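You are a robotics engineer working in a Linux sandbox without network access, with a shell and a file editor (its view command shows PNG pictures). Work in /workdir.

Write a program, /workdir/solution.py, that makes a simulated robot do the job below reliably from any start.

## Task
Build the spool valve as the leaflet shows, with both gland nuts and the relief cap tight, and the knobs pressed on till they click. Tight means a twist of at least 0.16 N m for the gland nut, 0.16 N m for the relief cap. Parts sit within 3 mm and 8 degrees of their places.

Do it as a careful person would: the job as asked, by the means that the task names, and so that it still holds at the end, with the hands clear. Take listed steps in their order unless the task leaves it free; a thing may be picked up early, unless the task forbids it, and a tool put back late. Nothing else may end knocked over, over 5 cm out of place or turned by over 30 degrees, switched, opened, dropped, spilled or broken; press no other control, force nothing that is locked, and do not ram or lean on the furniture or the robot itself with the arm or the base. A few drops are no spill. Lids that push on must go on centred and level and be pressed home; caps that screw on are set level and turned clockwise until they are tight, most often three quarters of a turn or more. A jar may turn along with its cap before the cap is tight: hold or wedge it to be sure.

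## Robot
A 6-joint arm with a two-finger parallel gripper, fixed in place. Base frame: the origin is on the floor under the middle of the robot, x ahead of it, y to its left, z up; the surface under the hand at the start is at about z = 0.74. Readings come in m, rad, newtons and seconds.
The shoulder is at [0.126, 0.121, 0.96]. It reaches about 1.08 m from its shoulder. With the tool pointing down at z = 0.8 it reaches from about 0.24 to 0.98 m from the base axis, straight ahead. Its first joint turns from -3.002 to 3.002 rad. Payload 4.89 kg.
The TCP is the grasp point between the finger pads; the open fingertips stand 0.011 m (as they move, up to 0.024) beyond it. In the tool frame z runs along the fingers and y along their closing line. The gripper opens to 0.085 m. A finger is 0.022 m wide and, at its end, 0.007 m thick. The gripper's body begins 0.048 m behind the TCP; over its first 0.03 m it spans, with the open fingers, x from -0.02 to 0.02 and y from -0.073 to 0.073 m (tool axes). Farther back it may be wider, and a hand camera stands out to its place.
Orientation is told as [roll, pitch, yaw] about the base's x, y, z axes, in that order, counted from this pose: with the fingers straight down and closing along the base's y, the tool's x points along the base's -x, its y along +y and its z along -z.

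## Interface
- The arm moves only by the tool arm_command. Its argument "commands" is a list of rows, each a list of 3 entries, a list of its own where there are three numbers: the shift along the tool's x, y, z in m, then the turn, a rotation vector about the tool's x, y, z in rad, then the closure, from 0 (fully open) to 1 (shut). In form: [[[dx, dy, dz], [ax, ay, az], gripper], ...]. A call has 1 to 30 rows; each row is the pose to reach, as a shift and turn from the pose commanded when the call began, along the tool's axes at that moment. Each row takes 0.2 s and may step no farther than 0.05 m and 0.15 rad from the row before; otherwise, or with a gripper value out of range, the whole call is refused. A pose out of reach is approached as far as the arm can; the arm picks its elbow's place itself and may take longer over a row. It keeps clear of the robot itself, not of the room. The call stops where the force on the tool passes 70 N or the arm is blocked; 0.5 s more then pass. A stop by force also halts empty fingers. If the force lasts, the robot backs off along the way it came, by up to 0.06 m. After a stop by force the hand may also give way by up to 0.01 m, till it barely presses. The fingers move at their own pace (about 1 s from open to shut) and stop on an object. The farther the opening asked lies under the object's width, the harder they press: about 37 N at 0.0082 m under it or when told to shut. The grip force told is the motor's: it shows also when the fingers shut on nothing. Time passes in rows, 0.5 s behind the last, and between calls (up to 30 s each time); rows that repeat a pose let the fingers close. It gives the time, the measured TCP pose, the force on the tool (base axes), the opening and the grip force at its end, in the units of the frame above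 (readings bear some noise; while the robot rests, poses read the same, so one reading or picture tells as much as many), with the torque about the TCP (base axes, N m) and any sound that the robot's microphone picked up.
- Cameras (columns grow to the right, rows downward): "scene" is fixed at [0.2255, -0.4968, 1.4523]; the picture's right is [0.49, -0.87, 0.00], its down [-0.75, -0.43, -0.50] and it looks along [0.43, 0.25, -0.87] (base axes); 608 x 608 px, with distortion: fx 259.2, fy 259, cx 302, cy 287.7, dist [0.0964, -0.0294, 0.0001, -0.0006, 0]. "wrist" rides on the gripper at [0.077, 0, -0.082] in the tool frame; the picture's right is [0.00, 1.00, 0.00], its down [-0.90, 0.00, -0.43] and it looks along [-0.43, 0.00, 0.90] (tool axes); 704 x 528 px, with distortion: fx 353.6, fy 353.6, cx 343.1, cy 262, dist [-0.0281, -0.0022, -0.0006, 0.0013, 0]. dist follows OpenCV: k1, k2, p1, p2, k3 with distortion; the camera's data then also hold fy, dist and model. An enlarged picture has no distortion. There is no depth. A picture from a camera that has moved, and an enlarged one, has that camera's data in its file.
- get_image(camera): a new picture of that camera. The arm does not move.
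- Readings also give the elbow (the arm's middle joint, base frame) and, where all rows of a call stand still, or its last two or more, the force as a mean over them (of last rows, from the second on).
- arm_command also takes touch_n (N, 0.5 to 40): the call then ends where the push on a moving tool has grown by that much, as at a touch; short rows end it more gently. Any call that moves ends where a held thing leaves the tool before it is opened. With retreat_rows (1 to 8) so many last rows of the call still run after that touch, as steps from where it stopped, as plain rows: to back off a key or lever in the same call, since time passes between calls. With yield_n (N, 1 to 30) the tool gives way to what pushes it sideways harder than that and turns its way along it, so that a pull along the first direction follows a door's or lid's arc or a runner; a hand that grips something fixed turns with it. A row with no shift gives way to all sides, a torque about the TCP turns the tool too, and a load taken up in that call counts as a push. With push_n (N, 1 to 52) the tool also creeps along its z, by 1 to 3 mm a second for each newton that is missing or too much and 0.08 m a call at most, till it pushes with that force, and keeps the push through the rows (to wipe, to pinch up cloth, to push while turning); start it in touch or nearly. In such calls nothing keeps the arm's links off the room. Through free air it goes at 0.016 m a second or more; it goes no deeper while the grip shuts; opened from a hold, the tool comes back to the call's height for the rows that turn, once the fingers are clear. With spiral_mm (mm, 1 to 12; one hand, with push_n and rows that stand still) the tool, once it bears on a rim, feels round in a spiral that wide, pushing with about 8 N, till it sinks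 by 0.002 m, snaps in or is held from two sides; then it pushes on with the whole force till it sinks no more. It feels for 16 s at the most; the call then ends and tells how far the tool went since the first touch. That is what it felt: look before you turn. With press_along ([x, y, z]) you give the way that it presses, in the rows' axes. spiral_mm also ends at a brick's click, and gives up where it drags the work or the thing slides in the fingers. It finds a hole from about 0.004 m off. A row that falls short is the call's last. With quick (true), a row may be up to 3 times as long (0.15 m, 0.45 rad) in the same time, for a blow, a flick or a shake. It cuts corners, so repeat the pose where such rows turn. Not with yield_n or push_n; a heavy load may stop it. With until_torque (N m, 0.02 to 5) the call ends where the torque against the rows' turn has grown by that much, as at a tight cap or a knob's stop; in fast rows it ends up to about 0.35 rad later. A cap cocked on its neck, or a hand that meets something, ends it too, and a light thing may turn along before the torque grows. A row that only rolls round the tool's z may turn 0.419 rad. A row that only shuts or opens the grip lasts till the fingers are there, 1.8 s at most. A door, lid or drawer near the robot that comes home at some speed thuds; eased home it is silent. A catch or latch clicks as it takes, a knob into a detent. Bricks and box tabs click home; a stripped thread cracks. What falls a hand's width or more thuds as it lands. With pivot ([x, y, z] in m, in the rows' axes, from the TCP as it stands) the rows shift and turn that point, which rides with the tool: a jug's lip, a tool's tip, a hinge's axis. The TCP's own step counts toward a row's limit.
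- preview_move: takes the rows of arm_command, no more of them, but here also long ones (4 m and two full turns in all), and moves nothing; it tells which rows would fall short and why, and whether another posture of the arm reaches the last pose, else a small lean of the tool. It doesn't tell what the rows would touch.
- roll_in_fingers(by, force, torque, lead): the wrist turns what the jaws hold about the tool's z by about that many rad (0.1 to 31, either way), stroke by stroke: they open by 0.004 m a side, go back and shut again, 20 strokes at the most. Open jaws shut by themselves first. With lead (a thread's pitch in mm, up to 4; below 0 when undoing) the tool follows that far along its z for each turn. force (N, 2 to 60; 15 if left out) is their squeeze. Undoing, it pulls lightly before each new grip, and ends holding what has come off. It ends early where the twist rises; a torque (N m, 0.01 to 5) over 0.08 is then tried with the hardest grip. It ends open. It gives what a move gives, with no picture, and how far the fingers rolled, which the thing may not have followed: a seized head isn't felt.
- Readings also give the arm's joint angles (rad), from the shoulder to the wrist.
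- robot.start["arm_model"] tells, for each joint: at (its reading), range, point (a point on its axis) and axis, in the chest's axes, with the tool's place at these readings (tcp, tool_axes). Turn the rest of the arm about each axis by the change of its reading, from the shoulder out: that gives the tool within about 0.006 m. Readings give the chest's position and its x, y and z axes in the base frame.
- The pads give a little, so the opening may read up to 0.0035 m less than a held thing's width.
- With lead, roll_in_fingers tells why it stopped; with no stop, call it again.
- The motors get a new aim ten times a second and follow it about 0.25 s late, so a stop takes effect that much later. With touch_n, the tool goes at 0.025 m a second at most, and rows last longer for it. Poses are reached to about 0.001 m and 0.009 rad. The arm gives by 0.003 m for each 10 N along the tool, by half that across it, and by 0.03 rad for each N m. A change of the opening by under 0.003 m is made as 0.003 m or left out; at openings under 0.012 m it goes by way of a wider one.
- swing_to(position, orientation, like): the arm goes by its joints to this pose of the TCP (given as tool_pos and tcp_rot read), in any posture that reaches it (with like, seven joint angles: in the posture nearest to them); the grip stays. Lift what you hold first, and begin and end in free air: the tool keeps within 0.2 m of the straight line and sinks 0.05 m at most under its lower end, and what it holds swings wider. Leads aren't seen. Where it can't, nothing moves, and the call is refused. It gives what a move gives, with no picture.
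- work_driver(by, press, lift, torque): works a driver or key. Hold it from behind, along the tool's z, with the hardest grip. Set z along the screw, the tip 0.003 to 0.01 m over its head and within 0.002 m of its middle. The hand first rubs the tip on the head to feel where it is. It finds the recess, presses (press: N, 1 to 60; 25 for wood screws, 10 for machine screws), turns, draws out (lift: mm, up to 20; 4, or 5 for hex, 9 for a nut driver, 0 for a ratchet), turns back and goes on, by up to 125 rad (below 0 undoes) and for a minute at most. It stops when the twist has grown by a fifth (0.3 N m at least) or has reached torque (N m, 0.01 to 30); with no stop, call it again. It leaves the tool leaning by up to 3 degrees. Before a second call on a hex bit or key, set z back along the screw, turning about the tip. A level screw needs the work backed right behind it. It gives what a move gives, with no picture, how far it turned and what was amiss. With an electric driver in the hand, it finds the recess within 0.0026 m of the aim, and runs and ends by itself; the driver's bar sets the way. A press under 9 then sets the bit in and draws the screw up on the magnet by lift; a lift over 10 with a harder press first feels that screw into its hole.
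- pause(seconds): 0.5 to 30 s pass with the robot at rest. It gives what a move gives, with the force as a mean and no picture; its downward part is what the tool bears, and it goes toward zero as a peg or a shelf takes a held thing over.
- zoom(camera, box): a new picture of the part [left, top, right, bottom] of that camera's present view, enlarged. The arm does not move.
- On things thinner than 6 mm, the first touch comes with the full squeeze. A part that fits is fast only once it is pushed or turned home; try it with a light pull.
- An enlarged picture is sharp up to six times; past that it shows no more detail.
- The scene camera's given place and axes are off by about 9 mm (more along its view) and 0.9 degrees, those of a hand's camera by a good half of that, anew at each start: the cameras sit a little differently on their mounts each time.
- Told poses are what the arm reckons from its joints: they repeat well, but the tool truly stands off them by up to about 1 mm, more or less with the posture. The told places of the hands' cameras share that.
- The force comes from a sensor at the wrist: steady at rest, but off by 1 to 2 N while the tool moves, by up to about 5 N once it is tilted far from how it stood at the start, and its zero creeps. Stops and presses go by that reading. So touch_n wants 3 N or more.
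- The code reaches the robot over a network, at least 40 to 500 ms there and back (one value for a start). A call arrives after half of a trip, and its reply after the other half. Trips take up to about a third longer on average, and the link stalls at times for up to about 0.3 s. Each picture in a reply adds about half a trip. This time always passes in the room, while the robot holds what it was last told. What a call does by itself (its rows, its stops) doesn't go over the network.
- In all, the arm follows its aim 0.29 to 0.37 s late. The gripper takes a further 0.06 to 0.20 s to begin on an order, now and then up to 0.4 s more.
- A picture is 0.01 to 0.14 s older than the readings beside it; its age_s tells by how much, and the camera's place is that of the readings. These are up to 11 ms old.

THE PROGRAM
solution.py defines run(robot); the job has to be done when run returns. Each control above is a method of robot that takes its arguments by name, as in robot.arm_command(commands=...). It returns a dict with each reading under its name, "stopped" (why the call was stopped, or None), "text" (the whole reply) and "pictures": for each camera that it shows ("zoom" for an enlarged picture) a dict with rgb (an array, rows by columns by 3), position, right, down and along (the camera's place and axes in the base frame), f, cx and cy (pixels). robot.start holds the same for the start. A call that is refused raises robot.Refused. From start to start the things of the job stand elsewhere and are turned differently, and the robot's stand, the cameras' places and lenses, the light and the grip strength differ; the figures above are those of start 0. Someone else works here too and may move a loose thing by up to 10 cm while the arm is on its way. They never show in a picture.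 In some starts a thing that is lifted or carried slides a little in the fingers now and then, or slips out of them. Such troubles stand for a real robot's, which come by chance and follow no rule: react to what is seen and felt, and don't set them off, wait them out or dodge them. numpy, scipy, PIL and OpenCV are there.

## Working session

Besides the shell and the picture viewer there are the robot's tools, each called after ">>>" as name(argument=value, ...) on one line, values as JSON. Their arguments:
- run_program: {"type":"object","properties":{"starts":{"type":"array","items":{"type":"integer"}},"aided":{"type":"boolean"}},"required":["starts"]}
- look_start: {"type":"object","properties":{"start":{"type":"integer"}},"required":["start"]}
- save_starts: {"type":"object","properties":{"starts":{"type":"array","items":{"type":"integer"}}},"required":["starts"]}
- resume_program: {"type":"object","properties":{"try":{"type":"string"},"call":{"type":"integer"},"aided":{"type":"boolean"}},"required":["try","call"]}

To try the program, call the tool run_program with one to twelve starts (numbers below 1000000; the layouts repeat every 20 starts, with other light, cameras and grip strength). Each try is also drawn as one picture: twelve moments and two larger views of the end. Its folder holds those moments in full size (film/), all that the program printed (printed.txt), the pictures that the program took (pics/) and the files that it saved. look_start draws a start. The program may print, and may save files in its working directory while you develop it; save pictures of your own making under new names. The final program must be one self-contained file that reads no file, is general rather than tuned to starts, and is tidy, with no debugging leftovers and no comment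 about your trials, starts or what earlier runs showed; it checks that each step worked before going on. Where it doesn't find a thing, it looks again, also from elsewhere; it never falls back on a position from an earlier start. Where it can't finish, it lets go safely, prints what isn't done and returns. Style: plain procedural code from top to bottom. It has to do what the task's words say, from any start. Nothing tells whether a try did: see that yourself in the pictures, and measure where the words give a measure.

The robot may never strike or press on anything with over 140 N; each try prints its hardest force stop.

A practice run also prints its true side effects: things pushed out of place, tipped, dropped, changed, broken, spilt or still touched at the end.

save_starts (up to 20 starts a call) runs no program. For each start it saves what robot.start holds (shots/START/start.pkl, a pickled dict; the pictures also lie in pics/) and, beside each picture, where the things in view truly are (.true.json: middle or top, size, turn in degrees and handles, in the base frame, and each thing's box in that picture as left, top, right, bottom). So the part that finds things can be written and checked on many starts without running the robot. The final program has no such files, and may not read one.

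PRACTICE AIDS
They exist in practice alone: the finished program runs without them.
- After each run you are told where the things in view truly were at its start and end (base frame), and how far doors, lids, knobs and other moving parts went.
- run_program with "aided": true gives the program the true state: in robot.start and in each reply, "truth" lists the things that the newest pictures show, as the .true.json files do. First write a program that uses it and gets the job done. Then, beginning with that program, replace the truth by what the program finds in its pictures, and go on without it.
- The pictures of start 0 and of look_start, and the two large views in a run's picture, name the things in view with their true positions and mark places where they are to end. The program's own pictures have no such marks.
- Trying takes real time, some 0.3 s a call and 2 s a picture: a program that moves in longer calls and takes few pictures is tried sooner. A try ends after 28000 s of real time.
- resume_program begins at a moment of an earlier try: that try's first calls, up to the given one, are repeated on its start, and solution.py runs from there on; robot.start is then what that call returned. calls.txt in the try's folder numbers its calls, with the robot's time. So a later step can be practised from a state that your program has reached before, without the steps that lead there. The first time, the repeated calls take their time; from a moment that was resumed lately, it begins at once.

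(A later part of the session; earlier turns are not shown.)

```bash
cd /workdir && cat src/f_bench.py src/g_survey.py
```

```text
# ---------------------------------------------------------------- what stands on the bench

def solid(centre, yaw, half, top, rounding=0.0, slope=0.0):
    """An obstacle: a rounded box from the bench up to a top, which may rise along the yaw."""
    return np.array([centre[0], centre[1], yaw, half[0], half[1], rounding, top, slope])


def distances(solids, points):
    """From each point to each solid: the distance seen from above, and the height over its top."""
    x, y, yaw, half_x, half_y, rounding, top, slope = np.array(solids).T
    dx, dy = points[..., 0, None] - x, points[..., 1, None] - y
    along, across = dx * np.cos(yaw) + dy * np.sin(yaw), dy * np.cos(yaw) - dx * np.sin(yaw)
    out_x, out_y = abs(along) - half_x, abs(across) - half_y
    beside = np.hypot(np.maximum(out_x, 0), np.maximum(out_y, 0)) + np.minimum(np.maximum(out_x, out_y), 0)
    over = points[..., 2, None] - top - slope * (np.minimum(along, half_x) + half_x)
    return beside - rounding, over / np.hypot(1, slope)


def floors_near(spot, reach):
    """The heights at which a part may rest near a spot."""
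    solids = world.floors + world.leaflet
    beside = distances(solids, np.asarray(spot))[0]
    buried = max([solid[6] + solid[7] for solid, gap in zip(solids, beside) if gap < -reach], default=0)
    tops = {world.bench} | {solid[6] for solid, gap in zip(world.floors, beside) if gap < reach}
    return sorted(top for top in tops if top >= buried)


def map_cells(points):
    return np.clip((points[..., :2] - world.block[:2]) / CELL + MAP_SIZE / 2, 0, MAP_SIZE - 1).astype(int)


def map_points(cells):
    return (np.asarray(cells) - MAP_SIZE / 2 + 0.5) * CELL + world.block[:2]


def colour_map(views, colour, height):
    """For each cell of the bench's map, how many views show it and how many of them in that colour."""
    cells = np.dstack(np.meshgrid(np.arange(MAP_SIZE), np.arange(MAP_SIZE), indexing="ij"))
    points = np.dstack([map_points(cells), np.full((MAP_SIZE, MAP_SIZE), world.bench + height)])
    seen, coloured = np.zeros((2, MAP_SIZE, MAP_SIZE), int)
    for view in views:
        pixels = project(view, points)
        shown = in_picture(view, pixels)
        seen[shown] += 1
        coloured[shown] += colours(view)[colour][tuple(pixels[shown].astype(int).T[::-1])]
    return seen, coloured


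def map_fixtures(views):
    """Enter the block, the cream boards and the leaflet as obstacles."""
    world.floors = [solid(world.block, world.block[3], PLATE_HALF, world.bench + PLATE_TOP),
                    solid(world.block, world.block[3], BLOCK_HALF, world.bench + BLOCK_TOP)]
    world.studs = [solid(bolt, 0, (0, 0), world.bench + BOLT_TOP)
                   for bolt in rectangle(world.block[:3], world.block[3], BOLT_PLACES)]
    world.studs += [solid(top, 0, (0, 0), top[2], radius) for top, radius in zip(world.necks, NECK_RADII)]
    world.guards = [solid(bolt, 0, (0, 0), world.bench + BOLT_TOP, 0.007) for bolt in world.studs[:4]]
    world.guards += [solid(world.block[:3] - 0.029 * heading(world.facing), world.block[3], PLUGS_HALF,
                           world.bench + PLUGS_TOP),
                     solid(world.block[:3] + (FENCE + 0.5) * heading(world.facing), world.facing, (0.5, 2.0), 3.0)]
    world.leaflet = []
    seen, cream = colour_map(views, "cream", 0.01)
    mask = ((cream > 0) & (cream >= 0.6 * seen)).astype(np.uint8)
    cv2.fillConvexPoly(mask, map_cells(rectangle(world.block[:3], world.block[3], PLATE_HALF))[:, ::-1], 0)
    mask = cv2.morphologyEx(mask, cv2.MORPH_CLOSE, np.ones((3, 3), np.uint8))
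    for contour in cv2.findContours(mask, cv2.RETR_EXTERNAL, cv2.CHAIN_APPROX_NONE)[0]:
        points = map_points(contour[:, 0, ::-1]).astype(np.float32)
        centre, size, angle = cv2.minAreaRect(points)
        if max(size) > 0.3:
            world.leaflet += leaflet_behind(points)
        elif max(size) > 0.1 and min(size) > 0.035 and cv2.contourArea(points) > 0.6 * size[0] * size[1]:
            world.floors.append(solid(centre, np.radians(angle), np.array(size) / 2 + MM, world.bench + BOARD_TOP))


def map_open_space(views):
    """Note how far each cell of the map is from anything but bare bench, and how far the bench reaches."""
    seen, bare = colour_map(views, "bench", 0.0)
    world.open_space = cv2.distanceTransform((bare > 0.4 * seen).astype(np.uint8), cv2.DIST_L2, 5) * CELL
    bare_points = np.vstack([map_points(np.argwhere(world.open_space > 0.025)),
                             rectangle(world.block[:3], world.block[3], (0.4, 0.2))[:, :2]])
    world.bench_outline = cv2.convexHull(bare_points.astype(np.float32))


def within_reach(point):
    """Whether a point lies over the bench and near enough for the arm."""
    inside = cv2.pointPolygonTest(world.bench_outline, point[:2].tolist(), True)
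    return inside > -0.025 and flat_distance(point, SHOULDER) < REACH


def leaflet_behind(points):
    """The slope that rises behind the straight front edge of a large cream patch."""
    yaws = world.facing + np.arange(-0.8, 0.8, 0.004)
    depths = points @ np.array([np.cos(yaws), np.sin(yaws)])
    on_edge = depths < np.percentile(depths, 1, axis=0) + 4 * MM
    best = on_edge.sum(0).argmax()
    back, side = heading(yaws[best])[:2], heading(yaws[best] + np.pi / 2)[:2]
    ends = np.percentile(points[on_edge[:, best]] @ side, (0, 100))
    if np.ptp(ends) < 0.2:
        return []
    front = np.median(depths[on_edge[:, best], best]) - 0.002
    half_width = max(np.ptp(ends) / 2, LEAFLET_HALF[1] + max(0, LEAFLET_HALF[1] - np.ptp(ends) / 2))
    return [solid((front + LEAFLET_HALF[0]) * back + ends.mean() * side, yaws[best], (LEAFLET_HALF[0], half_width),
                  world.bench, slope=LEAFLET_SLOPE)]


def part_solids(part):
    shape = KINDS[part.kind]
    if abs(part.axis[2]) > 0.7 or part.kind == "ball":
        foot = part.centre[2] - shape.length / 2
        steps = shape.steps if part.axis[2] > 0 else [(shape.radius / MM, 0, shape.length / MM)]
        return [solid(part.centre, 0, (0, 0), foot + top * MM, radius * MM) for radius, _, top in steps]
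    return [solid(part.centre + part.axis * ((low + high) * MM - shape.length) / 2, np.arctan2(*part.axis[1::-1]),
                  ((high - low) * MM / 2, radius * MM), part.centre[2] + radius * MM)
            for radius, low, high in shape.steps]


def fixed_solids():
    mounted = [solid(world.necks[neck], 0, (0, 0), world.bench + top, radius) for neck, radius, top in world.mounted]
    bench = solid(SHOULDER, 0, (3.0, 3.0), world.bench)
    return [bench] + world.floors + world.studs + world.guards + world.leaflet + mounted


def loose_solids(but=None):
    return [solid for part in world.parts if part is not but and part.sure for solid in part_solids(part)]


# ---------------------------------------------------------------- keeping clear

@lru_cache(maxsize=None)
def hand_spheres(narrow, wide):
    """Spheres (x, y, z, radius) that wrap the hand while its opening goes from narrow to wide."""
    spheres = list(HAND_BULGES)
    for rise, half_depth, half_width, share in HAND_SECTIONS:
        ys = np.linspace(narrow / 2 if rise < 0.055 else 0, half_width + share * wide / 2, 3 if rise < 0.035 else 6)
        spheres += [(x, side * y, tip_reach(narrow) - rise, 0)
                    for x, y, side in product(np.linspace(-half_depth, half_depth, 5), ys, (1, -1))]
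    return np.array(spheres)


def held_spheres(hold):
    shape = KINDS[hold.kind]
    return np.array([np.r_[hold.centre + hold.axis * along, shape.radius]
                     for along in np.linspace(-1, 1, 5) * max(0, shape.length / 2 - shape.radius / 2)])


def room(place, axes, spheres, solids):
    """The least distance of the hand and wrist from the solids; height counts threefold."""
    wrist = arm_points(place, axes)
    if wrist is None:
        return -1.0
    if not solids:
        return 1.0
    points = np.vstack([place + spheres[:, :3] @ axes.T, wrist])
    radii = np.r_[spheres[:, 3], WRIST_RADII][:, None]
    beside, over = distances(solids, points)
    beside, over = beside - radii, 3 * (over - radii)
    return float(np.where((beside > 0) & (over > 0), np.hypot(beside, over), np.maximum(beside, over)).min())


def climb(place, axes, level):
    """Poses from this one straight up to a level, drawn toward the base where the arm is too short."""
    poses = [(place, axes)]
    while place[2] < level - 0.1 * MM:
        place = place + min(0.035, level - place[2]) * UP
        inward = unit((SHOULDER - place) * [1, 1, 0])
        place = next((place + pull * inward for pull in np.arange(0, 0.031, 0.005)
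                      if arm_points(place + pull * inward, axes) is not None), place)
        poses.append((place, axes))
    return poses


def route(start, end, spheres, solids):
    """The lowest free way up, across and down between two poses, or None."""
    level = max(start[0][2], end[0][2])
    while level < max(start[0][2], end[0][2], world.bench + 0.36) + 0.01:
        up, down = climb(*start, level), climb(*end, level)
        if all(room(*pose, spheres, solids) > 0.024 for pose in path(up[-1], down[-1], 0.012, 0.1)):
            return up[1:] + path(up[-1], down[-1]) + down[-2::-1]
        level += 0.015
    return None


def travel(place, axes):
    """Take the hand, and what it holds, clear of everything to a pose; tell whether it got there."""
    if arm_points(place, axes) is None:
        return False
    gap = round(max(arm.gap, arm.reading["finger_gap"]), 3)
    spheres = hand_spheres(gap, gap)
    if arm.hold:
        spheres = np.vstack([spheres, held_spheres(arm.hold)])
    solids = fixed_solids() + loose_solids() + [solid(SHOULDER, 0, (3.0, 3.0), world.bench + TALLEST_PART)]
    start, end = (arm.place, arm.axes), (place, axes)
    poses = route(start, end, spheres, solids)
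    if poses is None:
        bearing = np.arctan2(*(arm.place + place - 2 * SHOULDER)[1::-1])
        between = np.r_[SHOULDER[:2], world.bench + 0.3] + 0.55 * heading(bearing), attitude(bearing)
        legs = route(start, between, spheres, solids), route(between, end, spheres, solids)
        poses = legs[0] + legs[1] if all(legs) else None
    return poses is not None and follow(poses)


# ---------------------------------------------------------------- finding the loose parts

def bench_point(along, across):
    """A point of the bench: so far along the block from its middle, and so far behind it."""
    return world.block[:3] + along * heading(world.block[3]) + across * heading(world.facing)


def overview(point, height=0.42, turns=(0.0, 0.5, -0.5), leans=(-0.1, 0.1, -0.3, 0.3, 0.5, 0.7)):
    """A picture of the bench round a point from above, as a list that is empty if none can be had."""
    arm.gap = FULL_GAP
    for lean, turn in product(leans, turns):
        axes = attitude(world.facing + turn, lean)
        if travel(viewpoint(point, height / np.cos(0.16 + lean), axes, 0.285), axes):
            return [photo((135, 0, 551, 312))]
    return []


def views_behind_block():
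    """Pictures along the block's far wall, which hides what stands at its foot from the robot's side."""
    views = []
    for side in (1, -1):
        point = bench_point(0, 0.09) + 0.05 * heading(world.facing + side * np.pi / 2)
        views += overview(point, 0.3, side * np.array([1.57, 2.0, 1.2]), (0.0, -0.2, 0.2))
    return views


def note_parts(views, spots):
    """Replace what is known of the parts round some spots by what the views show there."""
    spots = [spot for spot in spots
             if within_reach(spot) and any(in_picture(view, project(view, spot), 0) for view in views)]
    if not spots:
        return
    found = detect(views, {kind: count for kind, count in world.wanted.items() if count}, spots)
    for part in world.parts:
        searched = min(flat_distance(spot, part.centre) for spot in spots) < 0.03
        missed = searched and len(showing(views, part.kind, part.centre, part.axis)) > 1
        if not missed and not any(overlap(part, other) for other in found):
            found.append(part)
    world.parts = sorted(found, key=lambda part: -part.score)
    for kind, count in world.wanted.items():
        for rank, part in enumerate(part for part in world.parts if part.kind == kind):
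            part.sure = rank < count or part.score > 0.5


def survey(round_number, earlier=()):
    """Look over the bench; later rounds look from other places and farther out."""
    wider = 1 + 0.2 * round_number
    columns = np.linspace(-0.46, 0.46, 5 + round_number) * wider
    views = []
    for row, across in enumerate(np.linspace(-0.18, 0.18, 3 + round_number) * wider):
        for along in columns[::(-1) ** row]:
            views += overview(bench_point(along, across))
    if not views:
        raise Stuck("the bench could not be looked over")
    if earlier:
        pixels = np.vstack([view.rgb[::8, ::8].reshape(-1, 3) for view in views])
        world.bench_colour = np.median(np.log(pixels + 8.0), axis=0)
        map_fixtures(views)
    map_open_space(views)
    note_parts(views + views_behind_block() + list(earlier),
               [bench_point(0.04 * i, 0.04 * j) for i in range(-19, 20) for j in range(-11, 11)])


def search_near(point):
    """Look again, from several sides, at the bench round a point."""
    point = np.r_[point[:2], world.bench]
    along, across = heading(world.block[3]), heading(world.facing)
    views = [view for offset in (-0.08 * along - 0.05 * across, 0.08 * along - 0.05 * across, 0.09 * across)
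             for view in overview(point + offset)]
    if flat_distance(point, bench_point(0, 0.05)) < 0.25:
        views += views_behind_block()
    note_parts(views, [point + 0.04 * (i * along + j * across) for i in range(-5, 6) for j in range(-4, 5)])


def setbacks_at(point, within=0.012):
    """The tool's axes in the attempts that came to nothing at a place."""
    return [axes for place, axes in world.setbacks if flat_distance(place, point) < within]


def next_part(kind, neck):
    """The part of a kind to go for; while none is known, the bench is looked over again."""
    for round_number, least in enumerate((0.4, 0.3, 0.22, 0.17)):
        if round_number:
            survey(round_number - 1)
        known = [part for part in world.parts if part.kind == kind and part.score > least
                 and len(setbacks_at(part.centre)) < 3 + round_number]
        if known:
            best = max(part.score for part in known)
            return min((part for part in known if part.score > 0.7 * best or part.placed),
                       key=lambda part: flat_distance(part.centre, world.necks[neck])
                       + len(setbacks_at(part.centre)) - part.placed)
    raise Stuck(f"no {KINDS[kind].name} was found that the hand can take")
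```

```bash
cd /workdir && cat src/h_handling.py
```

```text
# ---------------------------------------------------------------- planning how to take a part
# A part's tilt is the angle of its axis from upright: 0 standing, pi/2 lying, pi upside down.

def grasp_options(part):
    """Ways to take a part: a cost that grows with the work left to do, the tilt in which the part
    can be set down, the tool's yaw and lean, and where the fingertips meet the part."""
    shape = KINDS[part.kind]

    def option(cost, tilt, yaw, lean, rise, corner=None, station=0.0, width=shape.width):
        corner = 0.008 * min(1.0, abs(lean) / 0.4) if corner is None else corner
        anchor = np.r_[(part.centre + station * part.axis)[:2], floor_of(part) + rise]
        axes = attitude(yaw, lean)
        place = anchor - axes @ np.array([corner if lean >= 0 else -corner, 0, tip_reach(width)])
        return Record(cost=cost, tilt=tilt, place=place, axes=axes, width=width)

    if abs(part.axis[2]) > 0.7:
        yaws = world.facing + np.arange(24) * np.pi / 12
        tilt, rise = (0.0, shape.hold) if part.axis[2] > 0 else (np.pi, 3 * MM)
        for yaw, lean in product(yaws, (0, 0.18, -0.18, 0.35, -0.35, 0.5, -0.5, 0.7, -0.7, -0.9)):
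            cost = tilt + 1.5 * (lean != 0) + abs(lean)
            yield option(cost, tilt, yaw, lean, rise)
            for corner in (-0.005, 0.005) if lean == 0 else (-0.005,) if abs(lean) < 0.4 else ():
                yield option(cost + 1, tilt, yaw, lean, rise, corner)
        for yaw, lean, corner in product(yaws, (-0.95, -0.8, 0.65), (0.008, 0.005, 0.002)) if tilt else ():
            yield option(0.3 * (lean > 0) + 30 * (0.008 - corner), np.pi / 2, yaw, lean, rise, corner)
        return
    yaw, rise = bearing_of(part.axis), shape.radius - 0.009
    for turn, lean in product((0.0, np.pi), (-0.95, -0.8, -1.1, 0.5, 0.65, 0.8, 0.0, 0.25, -0.25)):
        from_top = np.cos(turn) * lean <= 0
        for rank, share in enumerate((0.45, 0.3, 0.17, 0.05)):
            station = shape.length / 2 - share * min(shape.length, 0.06)
            station *= -1 if shape.reversible and not from_top else 1
            if abs(lean) > 0.45 and (from_top or shape.reversible):
                yield option(0.2 * rank + 0.5 * (lean > 0), 0.0, yaw + turn, lean, rise, station=station)
            yield option(3 + 0.2 * rank + abs(lean), np.pi / 2, yaw + turn, lean, rise, station=station)
    for turn, lean, corner in product((np.pi / 2, -np.pi / 2), (0.0, 0.35, -0.35), (0.0, 0.005, -0.005)):
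        yield option(4 + abs(lean) + 100 * abs(corner), np.pi / 2, yaw + turn, lean, 0.0, corner, width=shape.length)


def bite(part, grasp):
    """How far inside the pads' edges the pads get hold of a part."""
    shape = KINDS[part.kind]
    _, low, high = shape.steps[-1]
    along = [0.0] if part.kind == "ball" else np.linspace(low + 1.5, high - 1.5, 16) * MM - shape.length / 2
    x, _, z = ((part.centre + np.outer(along, part.axis) - grasp.place) @ grasp.axes).T
    return np.minimum(PAD_HALF - abs(x), tip_reach(grasp.width) - z).max()


def hover_over(part, place):
    """The TCP's place for a last look, with the fingertips well above the part."""
    top = part.centre[2] + rest_height(part.kind, part.axis)
    return np.r_[place[:2], max(top + 0.045, place[2] + 0.05)]


def rated(part, option, margin, fixed, loose):
    """A grasp with the fingertips kept above what is under them and with its whole cost, or None if it won't do."""
    grasp = Record(**vars(option), opening=min(FULL_GAP, option.width + 2 * margin))
    spheres = hand_spheres(grasp.width, grasp.opening)
    tips = spheres[spheres[:, 2] > tip_reach(grasp.width) - MM, :3]
    beside, over = distances(fixed, grasp.place + tips @ grasp.axes.T)
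    grasp.place = grasp.place + max(0.0, 2 * MM - over[beside < 1.5 * MM].min()) * UP
    grasp.hover, depth = hover_over(part, grasp.place), bite(part, grasp)
    if depth < 2.8 * MM or arm_points(grasp.hover, grasp.axes) is None:
        return None
    firm, grasp.space = (room(grasp.place, grasp.axes, spheres, solids) for solids in (fixed, loose))
    if firm < 1.5 * MM:
        return None
    space = min(firm + 0.003 * (firm > 0.005), grasp.space, 0.01)
    ends = part.centre + np.outer([-0.4, 0, 0.4], part.axis) * KINDS[part.kind].length
    grasp.cost += (0.4 * (margin < 0.005) + 30 * (0.01 - space) + 1200 * max(0, 0.003 - space)
                   + 200 * max(0, 0.005 - depth) + 0.05 * abs(wrist_roll(grasp.place, grasp.axes))
                   + 1.3 * behind_block(ends, wrist_camera(grasp.hover, grasp.axes).place).sum()
                   + 0.3 * (twist_between(arm.axes, grasp.axes) > 0.1)
                   + 2.0 * sum(twist_between(axes, grasp.axes) < 0.4 for axes in setbacks_at(part.centre)))
    return grasp


def choose_grasp(part):
    """The cheapest roomy grasp after which the part can be mounted or set down again."""
    fixed, loose = fixed_solids(), loose_solids(but=part)
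    grasps = [rated(part, option, margin, fixed, loose) for option in grasp_options(part) for margin in (0.007, 0.003)]
    for grasp in sorted(filter(None, grasps), key=lambda grasp: grasp.cost):
        hold = hold_of(part, grasp.place, grasp.axes, grasp.width)
        if fit_to_mount(hold) or choose_rest(hold, grasp.tilt, part.centre, but=part):
            return grasp
    return None


def hold_of(part, place, axes, width):
    """A part's pose in the tool frame once the fingers have centred it."""
    axis = axes.T @ part.axis
    endwise = abs(axis[1]) > 0.7
    axis = -UP if part.kind == "ball" else unit(axis * ([0, 1, 0] if endwise else [1, 0, 1]))
    if KINDS[part.kind].reversible and axis[2] > 0:
        axis = -axis
    return Record(kind=part.kind, centre=axes.T @ (part.centre - place) * [1, 0, 1], axis=axis, width=width,
                  endwise=endwise, doubtful=False)


def upright_lean(hold):
    """The lean of the tool at which the held part stands upright."""
    return float(np.arctan2(-hold.axis[0], -hold.axis[2]))


def foot_of(hold):
    return hold.centre - hold.axis * KINDS[hold.kind].length / 2


def fit_to_mount(hold):
    """Whether the hold is good enough to put the part into the valve."""
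    lean, offset = (0.1, 0.003) if hold.kind in THREADED else (0.25, 0.009)
    free_end = foot_of(hold)[2] - tip_reach(hold.width)
    return (not hold.endwise and not hold.doubtful and abs(upright_lean(hold)) < lean
            and abs(hold.centre[0]) < offset and free_end > min(KINDS[hold.kind].hold - 3 * MM, 0.012))


def choose_rest(hold, tilt, near, but=None):
    """The tool's pose that sets a held part down on a free spot with that tilt, or None.

    A part is laid only so that the hand can then come from its top end to stand it up.
    """
    upright = upright_lean(hold)
    lean = 0.0 if hold.endwise else upright - np.copysign(tilt, upright)
    axes, spheres = attitude(0.0, lean), hand_spheres(hold.width, hold.width + 0.012)
    height = rest_height(hold.kind, axes @ hold.axis) - (axes @ hold.centre)[2]
    if abs(lean) > 1.2 or (spheres[:, :3] @ axes[2] - spheres[:, 3]).min() + height < 1.5 * MM:
        return None
    bench, *solids = fixed_solids() + loose_solids(but)
    spots = [bench_point(0.04 * i, 0.04 * j) for i in range(-10, 11) for j in range(-6, 4)]
    spots = [spot for spot in spots if world.open_space[tuple(map_cells(spot))] > 0.035
             and 0.45 < flat_distance(spot, SHOULDER) < 0.8 and distances(solids, spot)[0].min() > 0.05
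             and not setbacks_at(spot, 0.03)]
    spots.sort(key=lambda spot: flat_distance(spot, near) + flat_distance(spot, world.block))
    for spot, turn in product(spots[:40], (0, 0.5, -0.5, 1.0, -1.0, 1.6, -1.6, 2.1, -2.1, 2.6, -2.6)):
        axes = attitude(bearing_of(spot - SHOULDER) + turn, lean)
        poses = [(np.r_[(spot - axes @ hold.centre)[:2], world.bench + height], axes)]
        axis = axes @ hold.axis
        if abs(axis[2]) < 0.7:
            poses.append((spot + 0.03 * UP + 0.02 * axis, attitude(bearing_of(axis), -0.9)))
        if all(room(place, turn_of_tool, spheres, solids) > 0.015 and room(place, turn_of_tool, spheres, [bench]) > 0
               and arm_points(place + 0.1 * UP, turn_of_tool) is not None for place, turn_of_tool in poses):
            return poses[0]
    return None


# ---------------------------------------------------------------- taking and setting down

def close_look(point, field):
    """An enlarged picture of a point; it also tells the tool's pose better than a reading does."""
    view = photo_of(point, field)
    arm.place, arm.axes = view.tool
    return view


def look_closely(part):
    """The part as a picture from just above it shows it."""
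    view = close_look(part.centre, 0.12)
    others = [guess for guess in guesses(view, [view], part.kind, part.centre, 0.012)
              if abs(floor_of(guess) - floor_of(part)) < MM]
    fits = [fit_part([view], guess) for guess in [part] + sorted(others, key=lambda guess: -guess.score)[:5]]
    return max(fits, key=lambda fit: fit.score + 0.04 * (fit.axis @ part.axis > 0.9))


def still_held():
    return arm.hold is not None and arm.reading["finger_gap"] > arm.hold.width - 0.006


def held_outline(view, centre, axis):
    """The outline of the held part for a pose in the tool frame."""
    place, axes = view.tool
    return part_outline(arm.hold.kind, place + axes @ centre, axes @ axis, view.place)


def note_hold():
    """Record how the part shows in the fingers, so that a slide can be told later."""
    hold = arm.hold
    view = photo_of(arm.place + arm.axes @ hold.centre, 0.1)

    def pose(values):
        return hold.centre + values[:3], turned([0, values[3], 0]) @ hold.axis

    hold.seen = pose(align(lambda v: [(view, held_outline(view, *pose(v)))], np.zeros(4), (0.002, 0.002, 0.002, 0.05),
                           np.geomspace(1.5 * MM, 0.25 * MM, 9)))
    hold.doubtful = edge_score(view, held_outline(view, *hold.seen)) < 0.3


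def check_hold():
    """See whether the part has slid down or swung in the fingers, and correct its pose."""
    hold = arm.hold
    view = close_look(arm.place + arm.axes @ hold.centre, 0.1)
    pivot = (tip_reach(hold.width) - 0.008) * UP

    def slid(centre, axis, values):
        swing = turned([0, values[1] * (hold.kind != "ball"), 0])
        return pivot + swing @ (centre - pivot) + values[0] * UP, swing @ axis

    def outline(values):
        return held_outline(view, *slid(*hold.seen, values))

    trials = sorted(product(np.arange(-0.002, 0.0101, 0.002), np.linspace(-0.24, 0.24, 7)),
                    key=lambda values: -edge_score(blurred(view), outline(values)))
    fits = [align(lambda v: [(view, outline(v))], guess, (0.002, 0.05), np.geomspace(1.2 * MM, 0.25 * MM, 8))
            for guess in [(0, 0)] + trials[:3]]
    best = max(fits, key=lambda values: edge_score(view, outline(values)) - 15 * abs(values[0]) - 0.5 * abs(values[1]))
    hold.doubtful = edge_score(view, outline(best)) < 0.3
    if not hold.doubtful:
        (hold.centre, hold.axis), hold.seen = slid(hold.centre, hold.axis, best), slid(*hold.seen, best)


def close_on(part, grasp):
    """Go down round a part, grip it and lift it; tell whether the hand has it."""
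    arm.gap = grasp.opening
    if glide(grasp.hover - 0.005 * UP, grasp.axes) and lower(arm.place[2] - grasp.place[2]):
        if -0.004 < set_gap(grasp.width - 0.009) - grasp.width < 0.002:
            arm.hold = hold_of(part, grasp.place, grasp.axes, grasp.width)
            world.parts = [other for other in world.parts if other is not part]
            if fit_to_mount(arm.hold):
                note_hold()
        else:
            set_gap(grasp.opening)
    glide(np.r_[arm.place[:2], grasp.hover[2]])
    return arm.hold is not None


def pick_up(part):
    """Try to take a part, or first a neighbour that leaves the fingers no room; arm.hold tells the outcome."""
    grasp = choose_grasp(part)
    if grasp is None:
        world.setbacks.append((part.centre, arm.axes))
        return
    if grasp.space < MM:
        spheres = hand_spheres(grasp.width, grasp.opening)
        neighbour = min((other for other in world.parts if other is not part and other.sure),
                        key=lambda other: room(grasp.place, grasp.axes, spheres, part_solids(other)))
        other_grasp = None if setbacks_at(neighbour.centre) else choose_grasp(neighbour)
        if other_grasp and other_grasp.space > grasp.space:
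            part, grasp = neighbour, other_grasp
    for _ in range(3):
        arm.gap, planned = grasp.opening, grasp
        if not travel(grasp.hover, grasp.axes):
            break
        seen = look_closely(part)
        if seen.score < 0.3:
            break
        part.centre, part.axis = seen.centre, seen.axis
        grasp = choose_grasp(part)
        if grasp is None:
            break
        if twist_between(planned.axes, grasp.axes) < 0.1 and flat_distance(planned.place, grasp.place) < 0.006:
            if close_on(part, grasp):
                return
            break
    world.setbacks.append((part.centre, planned.axes))
    search_near(part.centre)


def let_go():
    """Open the fingers a little and lift them clear."""
    set_gap(min(FULL_GAP, arm.hold.width + 0.012))
    arm.hold = None
    glide(arm.place + 0.05 * UP)
    trust_reading()


def put_down():
    """Set the held part on a free spot of the bench, as near to upright as the hold allows."""
    hold = arm.hold
    pose = next(filter(None, (choose_rest(hold, tilt, arm.place) for tilt in (0.0, np.pi / 2, np.pi))), None)
    if pose is None:
        raise Stuck(f"there is no free spot to set the {KINDS[hold.kind].name} down")
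    place, axes = pose
    centre, axis = place + axes @ hold.centre, axes @ hold.axis
    if not travel(place + 0.02 * UP, axes):
        world.setbacks.append((centre, axes))
        return
    lower(0.024, 3.0)
    if not still_held():
        return
    if arm.place[2] > place[2] + 0.009:
        world.setbacks.append((centre, axes))
        return
    glide(arm.place + 0.6 * MM * UP)
    let_go()
    world.parts.append(Record(kind=hold.kind, centre=centre, axis=axis, score=0.7, sure=True, placed=True))
```

```bash
cd /workdir && cat src/i_mount.py; cat src/build.sh; cat dev/k10.py; cat dev/lg.sh; cat dev/sh.sh
```

```text
# ---------------------------------------------------------------- building the valve

def foot_height():
    """How high over the bench the foot of the held part is."""
    return (measured_place() + arm.axes @ foot_of(arm.hold))[2] - world.bench


def working_yaw(neck):
    """A yaw with the fingers closing across the block, and the wrist's roll far from its ends."""
    yaws = world.facing + np.array([np.pi / 2, -np.pi / 2])
    return min(yaws, key=lambda yaw: abs(wrist_roll(world.necks[neck] + 0.05 * UP, attitude(yaw))))


def over_neck(neck, height):
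    return np.r_[world.necks[neck, :2], world.bench + height]


def held_over_neck(neck, height):
    """The tool's pose that holds the part upright over a neck with its foot at a height."""
    axes = attitude(working_yaw(neck), upright_lean(arm.hold))
    return over_neck(neck, height) - axes @ foot_of(arm.hold), axes


def enter(step):
    """Lower the held part into or onto its seat as far as the fingers allow; tell whether it went in."""
    if not travel(*held_over_neck(step.neck, step.entry + 0.02)) or not still_held():
        return False
    check_hold()
    if not fit_to_mount(arm.hold):
        return False
    place, axes = held_over_neck(step.neck, step.entry + 0.006)
    glide(place, axes)
    goal = step.rest
    if step.entry <= NECK_TOP:
        hand = hand_spheres(arm.hold.width, arm.hold.width)[:, :3]
        headroom = (place + hand @ axes.T)[:, 2].min() - world.necks[step.neck, 2] - 1.2 * MM
        goal = max(goal, step.entry + 0.006 - headroom)
    deep_enough = goal + np.clip(0.3 * (step.entry - goal), 0.002, 0.004)
    for _ in range(3):
        free = lower(foot_height() - goal + (0.004 if goal == step.rest else 0))
        if still_held() and (step.kind == "cap" or not free and foot_height() > deep_enough):
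            push(6, rows=3, spiral_mm=3)
        if not still_held():
            return False
        if foot_height() < deep_enough:
            return True
    glide(np.r_[arm.place[:2], place[2] + 0.015])
    return False


def screw_on(step):
    """Turn a nut or cap clockwise, stroke by stroke, till it is tight; tell whether it is."""
    shape, yaw = KINDS[step.kind], working_yaw(step.neck)
    middle, total = world.necks[step.neck], 0.0

    def grip_place(turned_so_far):
        foot = max(step.home, step.rest - PITCH * turned_so_far / (2 * np.pi))
        return np.r_[middle[:2], world.bench + foot + shape.hold + tip_reach(shape.width)]

    def regrip():
        """Take hold anew at the start of a stroke; tell the sensor's reading without a twist."""
        set_gap(shape.width + 0.008)
        glide(arm.place, attitude(bearing_of(-arm.axes[:, 0])))
        glide(grip_place(total), attitude(yaw + STROKE / 2), turn=0.4)
        slack = arm.reading["wrist_torque"][2]
        if set_gap(shape.width - 0.009) < shape.width - 0.004:
            raise Stuck(f"the {shape.name} is no longer on its neck")
        return slack

    if arm.hold:
        middle = arm.place + arm.axes @ arm.hold.centre
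        swing = turned(-STROKE / 2 * UP)
        glide(middle + swing @ (arm.place - middle) - 0.5 * MM * UP, swing @ arm.axes, until_torque=0.12)
        arm.hold, total = None, STROKE / 2
    else:
        arm.gap = shape.width + 0.008
        travel(grip_place(0) + 0.03 * UP, attitude(yaw))
    twist = 0.0
    while total < 36 and twist < TIGHT_ENOUGH:
        regrip()
        if glide(grip_place(total + STROKE), attitude(yaw - STROKE / 2), turn=0.2, until_torque=0.12):
            total += STROKE
            continue
        total += twist_between(attitude(yaw + STROKE / 2), arm.axes)
        slack = regrip()
        for angle in np.arange(1, 21) * 0.05:
            glide(grip_place(total), attitude(yaw + STROKE / 2 - angle))
            twist = max(twist, abs(arm.reading["wrist_torque"][2] - slack))
            if twist > TIGHT:
                break
        total += angle
    set_gap(shape.width + 0.012)
    glide(arm.place + 0.05 * UP)
    trust_reading()
    return twist >= TIGHT_ENOUGH


def felt_height():
    """How high over the bench the fingertips are."""
    return measured_place()[2] - tip_reach(arm.gap) - world.felt_bench


def touch_down(neck, highest, lowest, gap=0.0):
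    """Set the fingertips lightly on what stands over a neck between two heights; tell whether they met anything."""
    arm.gap, axes = gap, attitude(working_yaw(neck))
    if not travel(over_neck(neck, highest + tip_reach(gap) + 0.012), axes):
        raise Stuck("the hand could not get over the block")
    set_gap(gap)
    glide(over_neck(neck, highest + tip_reach(gap) + 0.004), axes)
    return not lower(highest + 0.004 - lowest)


def gauge_fingers():
    """Touch the narrow neck, so that heights can be felt better than the camera tells them."""
    world.felt_bench = world.bench
    if not touch_down(2, NECK_TOP + 0.003, NECK_TOP - 0.005):
        raise Stuck("the block is not where it was seen")
    world.felt_bench += felt_height() - NECK_TOP
    glide(arm.place + 0.05 * UP)
    trust_reading()


def feel(step):
    """Set the fingertips on top of a part in its seat; tell how high its foot is, or None if it is absent."""
    length = KINDS[step.kind].length
    if touch_down(step.neck, step.entry + length, step.home + length - 0.005, 0.02 * (step.kind == "nut")):
        return felt_height() - length
    return None


def press_home(step):
    """Press on the part under the fingertips, harder and harder, till it is down and a knob has clicked."""
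    def is_down():
        return felt_height() < step.home + KINDS[step.kind].length + (0.0 if step.kind == "knob" else MM)

    for force in (15, 26, 36, 45, 52):
        if is_down() and (arm.clicked or step.kind != "knob"):
            return True
        push(force)
        glide(arm.place + 0.022 * UP)
        lower(0.04)
    return is_down() or arm.clicked


def seen_in_bore(step):
    """Whether a picture straight down the bore shows the part: a spring by its colour, the ball by its dark rim."""
    shape, mouth = KINDS[step.kind], world.necks[step.neck]
    arm.gap, axes = FULL_GAP, attitude(working_yaw(step.neck))
    if not travel(mouth + 0.17 * UP - axes @ CAMERA_PLACE, axes):
        raise Stuck("the hand could not get over the block")
    view = photo_of(mouth, 0.05)

    def shown(image, inner, outer):
        rings = [ring(mouth, share * shape.radius, 40)[0] for share in np.linspace(inner, outer, 8)]
        return sample(image.astype(np.float32), project(view, np.array(rings)))

    if step.kind == "ball":
        light = view.rgb.mean(2)
        return np.percentile(shown(light, 0.4, 0.8), 20) < 0.4 * np.median(shown(light, 0.1, 0.2))
    return shown(colours(view)[shape.colour], 0.4, 1.1).mean() > 0.12


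def seated(step):
    """Whether the part is in its seat; if it stands out of the block, the fingertips then rest on it."""
    if step.kind in SUNKEN:
        return seen_in_bore(step)
    foot = feel(step)
    return foot is not None and foot < step.entry - 0.003


def bring(step):
    """Fetch a part and get it into its seat, whatever happens to it on the way."""
    misses = 0
    for _ in range(50):
        if arm.hold is None:
            pick_up(next_part(step.kind, step.neck))
        elif not still_held():
            where = arm.place
            let_go()
            arm.robot.pause(seconds=2)
            if flat_distance(where, world.necks[step.neck]) < 0.025 and seated(step):
                return
            search_near(where)
        elif arm.hold.kind != step.kind or not fit_to_mount(arm.hold) or misses == 2:
            misses = 0
            put_down()
        elif not enter(step):
            misses += 1
        elif step.kind in THREADED:
            return
        else:
            let_go()
            if seated(step):
                return
            search_near(world.necks[step.neck])
    raise Stuck(f"the {KINDS[step.kind].name} could not be brought into its place")


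def mount(step):
    """Put a part in its place, make it fast, and check that it is home."""
    shape = KINDS[step.kind]
    arm.clicked = False
    bring(step)
    if step.kind in THREADED:
        if not screw_on(step):
            raise Stuck(f"the {shape.name} did not get tight")
        foot = feel(step)
        if foot is None or foot > step.home + 0.0015:
            raise Stuck(f"the {shape.name} is tight but not down on its seat")
    elif step.kind not in SUNKEN and not press_home(step):
        raise Stuck(f"the {shape.name} did not go home")
    if step.kind not in SUNKEN:
        glide(arm.place + 0.05 * UP)
        trust_reading()
        world.mounted.append((step.neck, shape.width / 2, step.home + shape.length))
    world.wanted[step.kind] -= 1


def withdraw():
    """Set down what the hand still holds and take the hand well clear of the work."""
    if still_held():
        with suppress(Stuck):
            put_down()
    if still_held():
        lower(arm.place[2] - world.bench)
    if arm.hold:
        let_go()
    for place, axes in climb(arm.place, arm.axes, world.bench + 0.28)[1:]:
        glide(place, axes)


def run(robot):
    arm.robot, arm.reading, arm.gap, arm.hold, arm.clicked = robot, robot.start, FULL_GAP, None, False
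    arm.bias, arm.biases = np.zeros(3), []
    trust_reading()
    world.mount, world.bench = np.zeros(6), BENCH
    world.floors, world.studs, world.guards, world.leaflet = [], [], [], []
    world.parts, world.mounted, world.setbacks = [], [], []
    world.wanted = {kind: len(necks) for kind, necks, *_ in STEPS}
    steps = [Record(kind=kind, neck=neck, entry=entry * MM, rest=rest * MM, home=home * MM)
             for kind, necks, entry, rest, home in STEPS for neck in necks]
    try:
        survey(0, calibrate(*find_block()))
        gauge_fingers()
        while steps:
            mount(steps[0])
            steps.pop(0)
        print("The valve is built.")
    except (Stuck, robot.Refused) as trouble:
        print(f"Stopped: {trouble}.")
        print("Not done: " + ", ".join(f"{KINDS[step.kind].name} in bore {step.neck + 1}" for step in steps) + ".")
    with suppress(robot.Refused):
        withdraw()
#!/bin/bash
# usage: build.sh [experiment]
cd /workdir/src; cat [a-z]_*.py > ../dev/core.py
if [ -n "$1" ]; then cat ../dev/core.py ../dev/$1.py > ../solution.py; else cp ../dev/core.py ../solution.py; fi
from raw import *
import sys,pickle
def closes(kind,want):
    out=[]
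    for f in sorted(glob.glob('/workdir/runs/02[3-9]*/log.txt')):
        run=f.split('/')[-2]
        for l in open(f):
            m=re.search(r'^\[(\d+) .* close %s \(([^)]*)\) ax \[([^\]]*)\] s=([\d.]+)'%kind,l)
            if m:
                c=np.array(m[2].split(),float)/1000; a=np.array(m[3].split(),float)
                if want(a) and float(m[4])>.2: out.append((run,int(m[1]),c,unit(a)))
    return out
if __name__=='__main__':
    ims=[]
    for run,n,c,a in closes('knob',lambda a:abs(a[2])<.5)[:8]+closes('spool',lambda a:abs(a[2])<.5)[:0]:
        setup(run); v=raw(run,n); r=int(.024*pixels_per_metre(v,c)); u=project(v,c)
        M=np.array([[220/r,0,220-u[0]*220/r],[0,220/r,220-u[1]*220/r]])
        im=cv2.warpAffine((255*(v.rgb[...,::-1]/255.)**.6).astype(np.uint8),M,(440,440))
        o=part_outline('knob',c,a,v.place)
        for q,w in zip(project(v,o[0]),o[2]):
            if w>0: cv2.circle(im,tuple(np.rint(M@np.r_[q,1]).astype(int).tolist()),1,(255,0,255),-1)
        ims.append(im)
    cv2.imwrite('/workdir/pics/k10.png',np.vstack([np.hstack(ims[i:i+4]) for i in range(0,8,4)]))
#!/bin/bash
# usage: lg.sh RUN  -> events of all starts
for d in /workdir/runs/$1_start*; do echo "== ${d##*/} $(tail -1 $d/log.txt | cut -d' ' -f1-2)"; grep -E '!!|SURVEY [1-9]' $d/log.txt | grep -v -E "HEARD (snap|thud)|NOT PICKED|enter -> !! NO F.* gap (3[0-9]|[0-9])\.[0-9] foot 1[0-9][0-9]" | sed -E 's/stopped in row [0-9]+: //; s/; the commanded pose is now the measured one//; s/ +/ /g' | cut -c1-${2:-130}; done
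#!/bin/bash
# usage: sh.sh RUNDIR from to [width]
awk -v a=$2 -v b=$3 '{n=substr($1,2)+0; if(n>=a&&n<=b) print}' /workdir/runs/$1/log.txt | grep -v -E "^\[[0-9 ]*\] +(true:|TRIAL)" | sed -E 's/^\[([0-9]+) [0-9]+\]/\1/; s/ +/ /g; s/ cpu [0-9.]+$//; s/stopped in row [0-9]+: //; s/; the commanded pose is now the measured one//; s/ yaw -?[0-9.]+\]/]/; s/true\[[a-z ]+ err/T[/' | cut -c1-${4:-170}
```

```bash
cd /workdir && cat dev/raw.py && cat dev/dbg.py && ls runs | tail -30
```

```text
"""offline: rebuild views from a run's raw pictures"""
from core import *
import json,glob,re
def setup(run):
    l=[x for x in open(f'/workdir/runs/{run}/log.txt') if 'calibrated' in x][0]
    b,m=[np.array(x.split(),float) for x in re.findall(r'\[([^\]]*)\]',l)[1:3]]
    world.block,world.bench,world.mount=b,b[2],m
    f=b[3]+np.pi/2
    world.facing=f+np.pi*(heading(f)@b[:3]<0); world.necks=neck_tops(b); world.mounted=[];world.parts=[];world.setbacks=[]
    world.ncal=int(l[1:].split()[0])
def raw(run,n):
    p=f'/workdir/runs/{run}/pics/{files(run)[numbers(run).index(n)]:03d}_zoom'
    j=json.load(open(p+'.json')); rgb=cv2.imread(p+'.png')[...,::-1].copy()
    L,_,R=np.linalg.svd([j['right'],j['down'],j['along']])
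    v=make_view(rgb,np.array(j['position']),L@R,j['f'],(j['cx'],j['cy']))
    ta=v.axes.T@CAMERA_AXES; v.tool=(v.place-ta@CAMERA_PLACE,ta); v.n=n
    return corrected(v,world.mount)
def numbers(run): return [int(l.split()[0]) for l in open(f'/workdir/runs/{run}/calls.txt') if 'zoom' in l]
def files(run): return sorted(int(f.split('/')[-1].split('_')[0]) for f in glob.glob(f'/workdir/runs/{run}/pics/*_zoom.png'))
def survey_views(run):
    L=open(f'/workdir/runs/{run}/log.txt').read().splitlines()
    end=int([x for x in L if 'parts (cpu' in x][0][1:].split()[0])
    N=numbers(run)
    cal=[raw(run,n) for n in N if n<=world.ncal][1:]; S=[raw(run,n) for n in N if world.ncal<n<=end]
    px=np.vstack([v.rgb[::8,::8].reshape(-1,3) for v in S]); world.bench_colour=np.median(np.log(px+8.),0)
    map_fixtures(S[:15]); map_open_space(S[:15])
    return cal,S


# ================================================================ debugging wrapper
import time as _time, traceback as _tb
np.set_printoptions(precision=4, suppress=True, linewidth=200)
_D = Record(last=None, truth=[], n=0, calls=0, view=None, depth=0)
_NAMES = {}


class _Proxy:
    def __init__(self, robot):
        self._r = robot
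    def __getattr__(self, name):
        a = getattr(self._r, name)
        if name in ("start", "Refused"):
            return a
        def call(**k):
            _D.calls += 1
            r = a(**k)
            _D.last = r
            if r.get("truth"):
                _D.truth = r["truth"]
            if r.get("stopped") and not ("touch_n" in k or "until_torque" in k or "push_n" in k):
                _log("!! STOP", r["stopped"], r["tool_pos"], r["contact_force"])
            if "out of reach" in r.get("text", ""):
                _log("!! REACH", r["tool_pos"], r["tcp_rot"], r["joint angles"])
            if r.get("heard"):
                _log("!! HEARD", r["heard"])
            return r
        return call


def _log(*a):
    _D.clock = (_D.last.get("clock") if _D.last else 0) or getattr(_D, "clock", 0)
    with open("log.txt", "a") as f:
        print("[%d %.0f]" % (_D.calls, _D.clock), " " * _D.depth, *a, file=f)


def _mm(v):
    return "(" + " ".join("%.1f" % (x * 1000) for x in np.ravel(v)) + ")"


def _near_truth(centre, name=None):
    c = [t for t in _D.truth if "centre" in t and (name is None or name in t["name"])]
    if not c:
        return ""
    t = min(c, key=lambda t: np.linalg.norm(np.array(t["centre"]) - centre))
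    return "true[%s err %s tilt %s yaw %s]" % (t["name"], _mm(centre - np.array(t["centre"])), t.get("tilt"), t.get("yaw"))


def _show(tag, view, outlines):
    img = view.rgb.copy()
    for o in outlines:
        for p, w in zip(project(view, o[0]), o[2]):
            if w > 0:
                cv2.circle(img, (int(round(p[0])), int(round(p[1]))), 1, (255, 0, 255), -1)
    cv2.imwrite("v%03d_%s.jpg" % (_D.calls, tag.replace(" ", "")), img[..., ::-1], [cv2.IMWRITE_JPEG_QUALITY, 88])


def _part(p):
    return "%s %s ax %s s=%.2f" % (p.kind, _mm(p.centre), np.round(p.axis, 2), getattr(p, "score", -1))


def _wrap(name, before=None, after=None, nest=False):
    f = globals().get(name)
    if f is None:
        return
    def g(*a, **k):
        if before:
            before(*a, **k)
        _D.depth += nest
        t0 = _time.process_time()
        try:
            r = f(*a, **k)
        finally:
            _D.depth -= nest
        _D.cpu = _time.process_time() - t0
        if after:
            after(r, *a, **k)
        return r
    globals()[name] = g


def _keep(r, *a, **k):
    _D.view = r


def _hold_log(tag, before):
    h = arm.hold; place, axes = _D.view.tool
    c = place + axes @ h.centre
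    o = held_outline(_D.view, *h.seen)
    _log(tag, h.kind, _mm(h.centre), "lean %.3f" % upright_lean(h), "d", _mm(h.centre - before[0]), "%.3f" % (upright_lean(h) - before[1]),
         "seen-off", _mm(h.seen[0] - h.centre), "s=%.2f" % edge_score(_D.view, o), "!! DOUBT" if h.doubtful else "", _near_truth(c, KINDS[h.kind].name))
    _show("hold_" + h.kind, _D.view, [o])


def _before_hold(*a):
    _D.before = (arm.hold.centre.copy(), upright_lean(arm.hold))


_D.fits = []


def _after_close(r, part):
    rivals = [f.score for f in _D.fits if f.axis @ r.axis < 0.9 and not (KINDS[r.kind].reversible and f.axis @ r.axis < -0.9)]
    _log("close", _part(r), "rival %.2f" % max(rivals, default=0), "moved", _mm(r.centre - part.centre), "!! TURNED" if abs(r.axis @ part.axis) < 0.9 or (r.axis @ part.axis < 0 and not KINDS[r.kind].reversible) else "", _near_truth(r.centre, KINDS[r.kind].name))
    _show("close_" + r.kind, _D.view, [part_outline(r.kind, r.centre, r.axis, _D.view.place)])


def _after_notes(r, *a, **k):
    _log("parts (cpu %.0f):" % _D.cpu, "; ".join("%s %s%s %.2f%s" % (p.kind, "(%.0f %.0f %.0f)" % tuple(p.centre * 1000), "" if p.axis[2] > 0.7 else "L" if p.axis[2] > -0.7 else "INV", p.score, "" if p.sure else "?") for p in world.parts if p.sure or p.score > 0.35))


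def _after_bore(r, step):
    _log("bore", step.kind, r or "!! EMPTY")
    _show("bore_" + step.kind, _D.view, [])


def _force():
    r = arm.reading
    return "F %s T %.2f gap %.1f" % (np.round(r["contact_force"], 1), r["wrist_torque"][2], r["finger_gap"] * 1000)


def _grasp(r):
    if r is None:
        return "!! NONE"
    z = r.axes[:, 2]
    return "cost %.2f tilt %.1f lean %.2f yaw %.2f width %.0f open %.0f space %.1f" % (r.cost, r.tilt, np.arcsin(-r.axes[2, 0]), bearing_of(-r.axes[:, 0]), r.width * 1000, r.opening * 1000, r.space * 1000)


_wrap("photo", after=_keep)
_wrap("note_hold", before=_before_hold, after=lambda r: _hold_log("note", _D.before))
_wrap("check_hold", before=_before_hold, after=lambda r: _hold_log("check", _D.before))
_wrap("fit_part", after=lambda r, *a: _D.fits.append(r))
_wrap("look_closely", before=lambda p: _D.fits.clear(), after=_after_close)
_wrap("note_parts", after=_after_notes)
_wrap("seen_in_bore", after=_after_bore)
_wrap("calibrate", after=lambda r, *a: _log("calibrated", world.block, world.mount, "bias", _mm(arm.bias), len(r)))
_wrap("survey", before=lambda *a, **k: _log("SURVEY", a[0]), nest=True)
_wrap("search_near", before=lambda p, *a: _log("SEARCH near", _mm(p)), nest=True)
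_wrap("views_behind_block", after=lambda r: len(r) == 2 or _log("!! behind", len(r)))
_wrap("mount", before=lambda s: _log("MOUNT", s.kind, s.neck), nest=True)
_wrap("pick_up", before=lambda p: _log("pick", _part(p)), after=lambda r, p: arm.hold or _log("!! NOT PICKED", _force()), nest=True)
_wrap("choose_grasp", after=lambda r, p: _log("grasp", _grasp(r), "cpu %.1f" % _D.cpu))
_wrap("close_on", after=lambda r, *a: r or _log("!! MISSED"))
_wrap("put_down", after=lambda r, *a: _log("put", _part(world.parts[-1]) if arm.hold is None else "!! NOT PUT"), nest=True)
_wrap("enter", after=lambda r, *a: _log("enter ->", r or "!! NO", _force(), "foot %.1f" % (foot_height() * 1000) if arm.hold else ""))
_wrap("lower", after=lambda r, *a, **k: r or _log("touch", _mm(a[0]), _force(), "z %.1f" % ((measured_place()[2] - world.bench) * 1000)))
_wrap("push", before=lambda *a, **k: setattr(_D, "p0", measured_place()), after=lambda r, *a, **k: _log("push", a, k, _force(), "moved", _mm(arm.axes.T @ (measured_place() - _D.p0)), (arm.reading["stopped"] or "")[17:50]))
_wrap("screw_on", after=lambda r, *a: _log("screw ->", r, _force()), nest=True)
_wrap("feel", after=lambda r, s: _log("feel", s.kind, r and "%.1f" % (r * 1000), "home %.1f" % (s.home * 1000)))
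_wrap("press_home", after=lambda r, s: _log("home ->", r, "%.1f" % ((felt_height() - KINDS[s.kind].length) * 1000)), nest=True)
_wrap("gauge_fingers", after=lambda r: _log("gauged", world.felt_bench, world.bench))
_core_run = run


def run(robot):
    try:
        _core_run(_Proxy(robot))
    except Exception:
        print(_tb.format_exc())
    _log("end")


019_start2
019_start3
019_start4
019_start5
019_start7
020_start2
020_start3
020_start4
020_start5
021_start0
021_start10
021_start12
021_start13
021_start4
021_start6
021_start8
021_start9
022_start14
022_start15
022_start16
022_start17
022_start18
022_start19
022_start21
022_start23
022_start27
022_start31
023_start42
023_start46
023_start58
```

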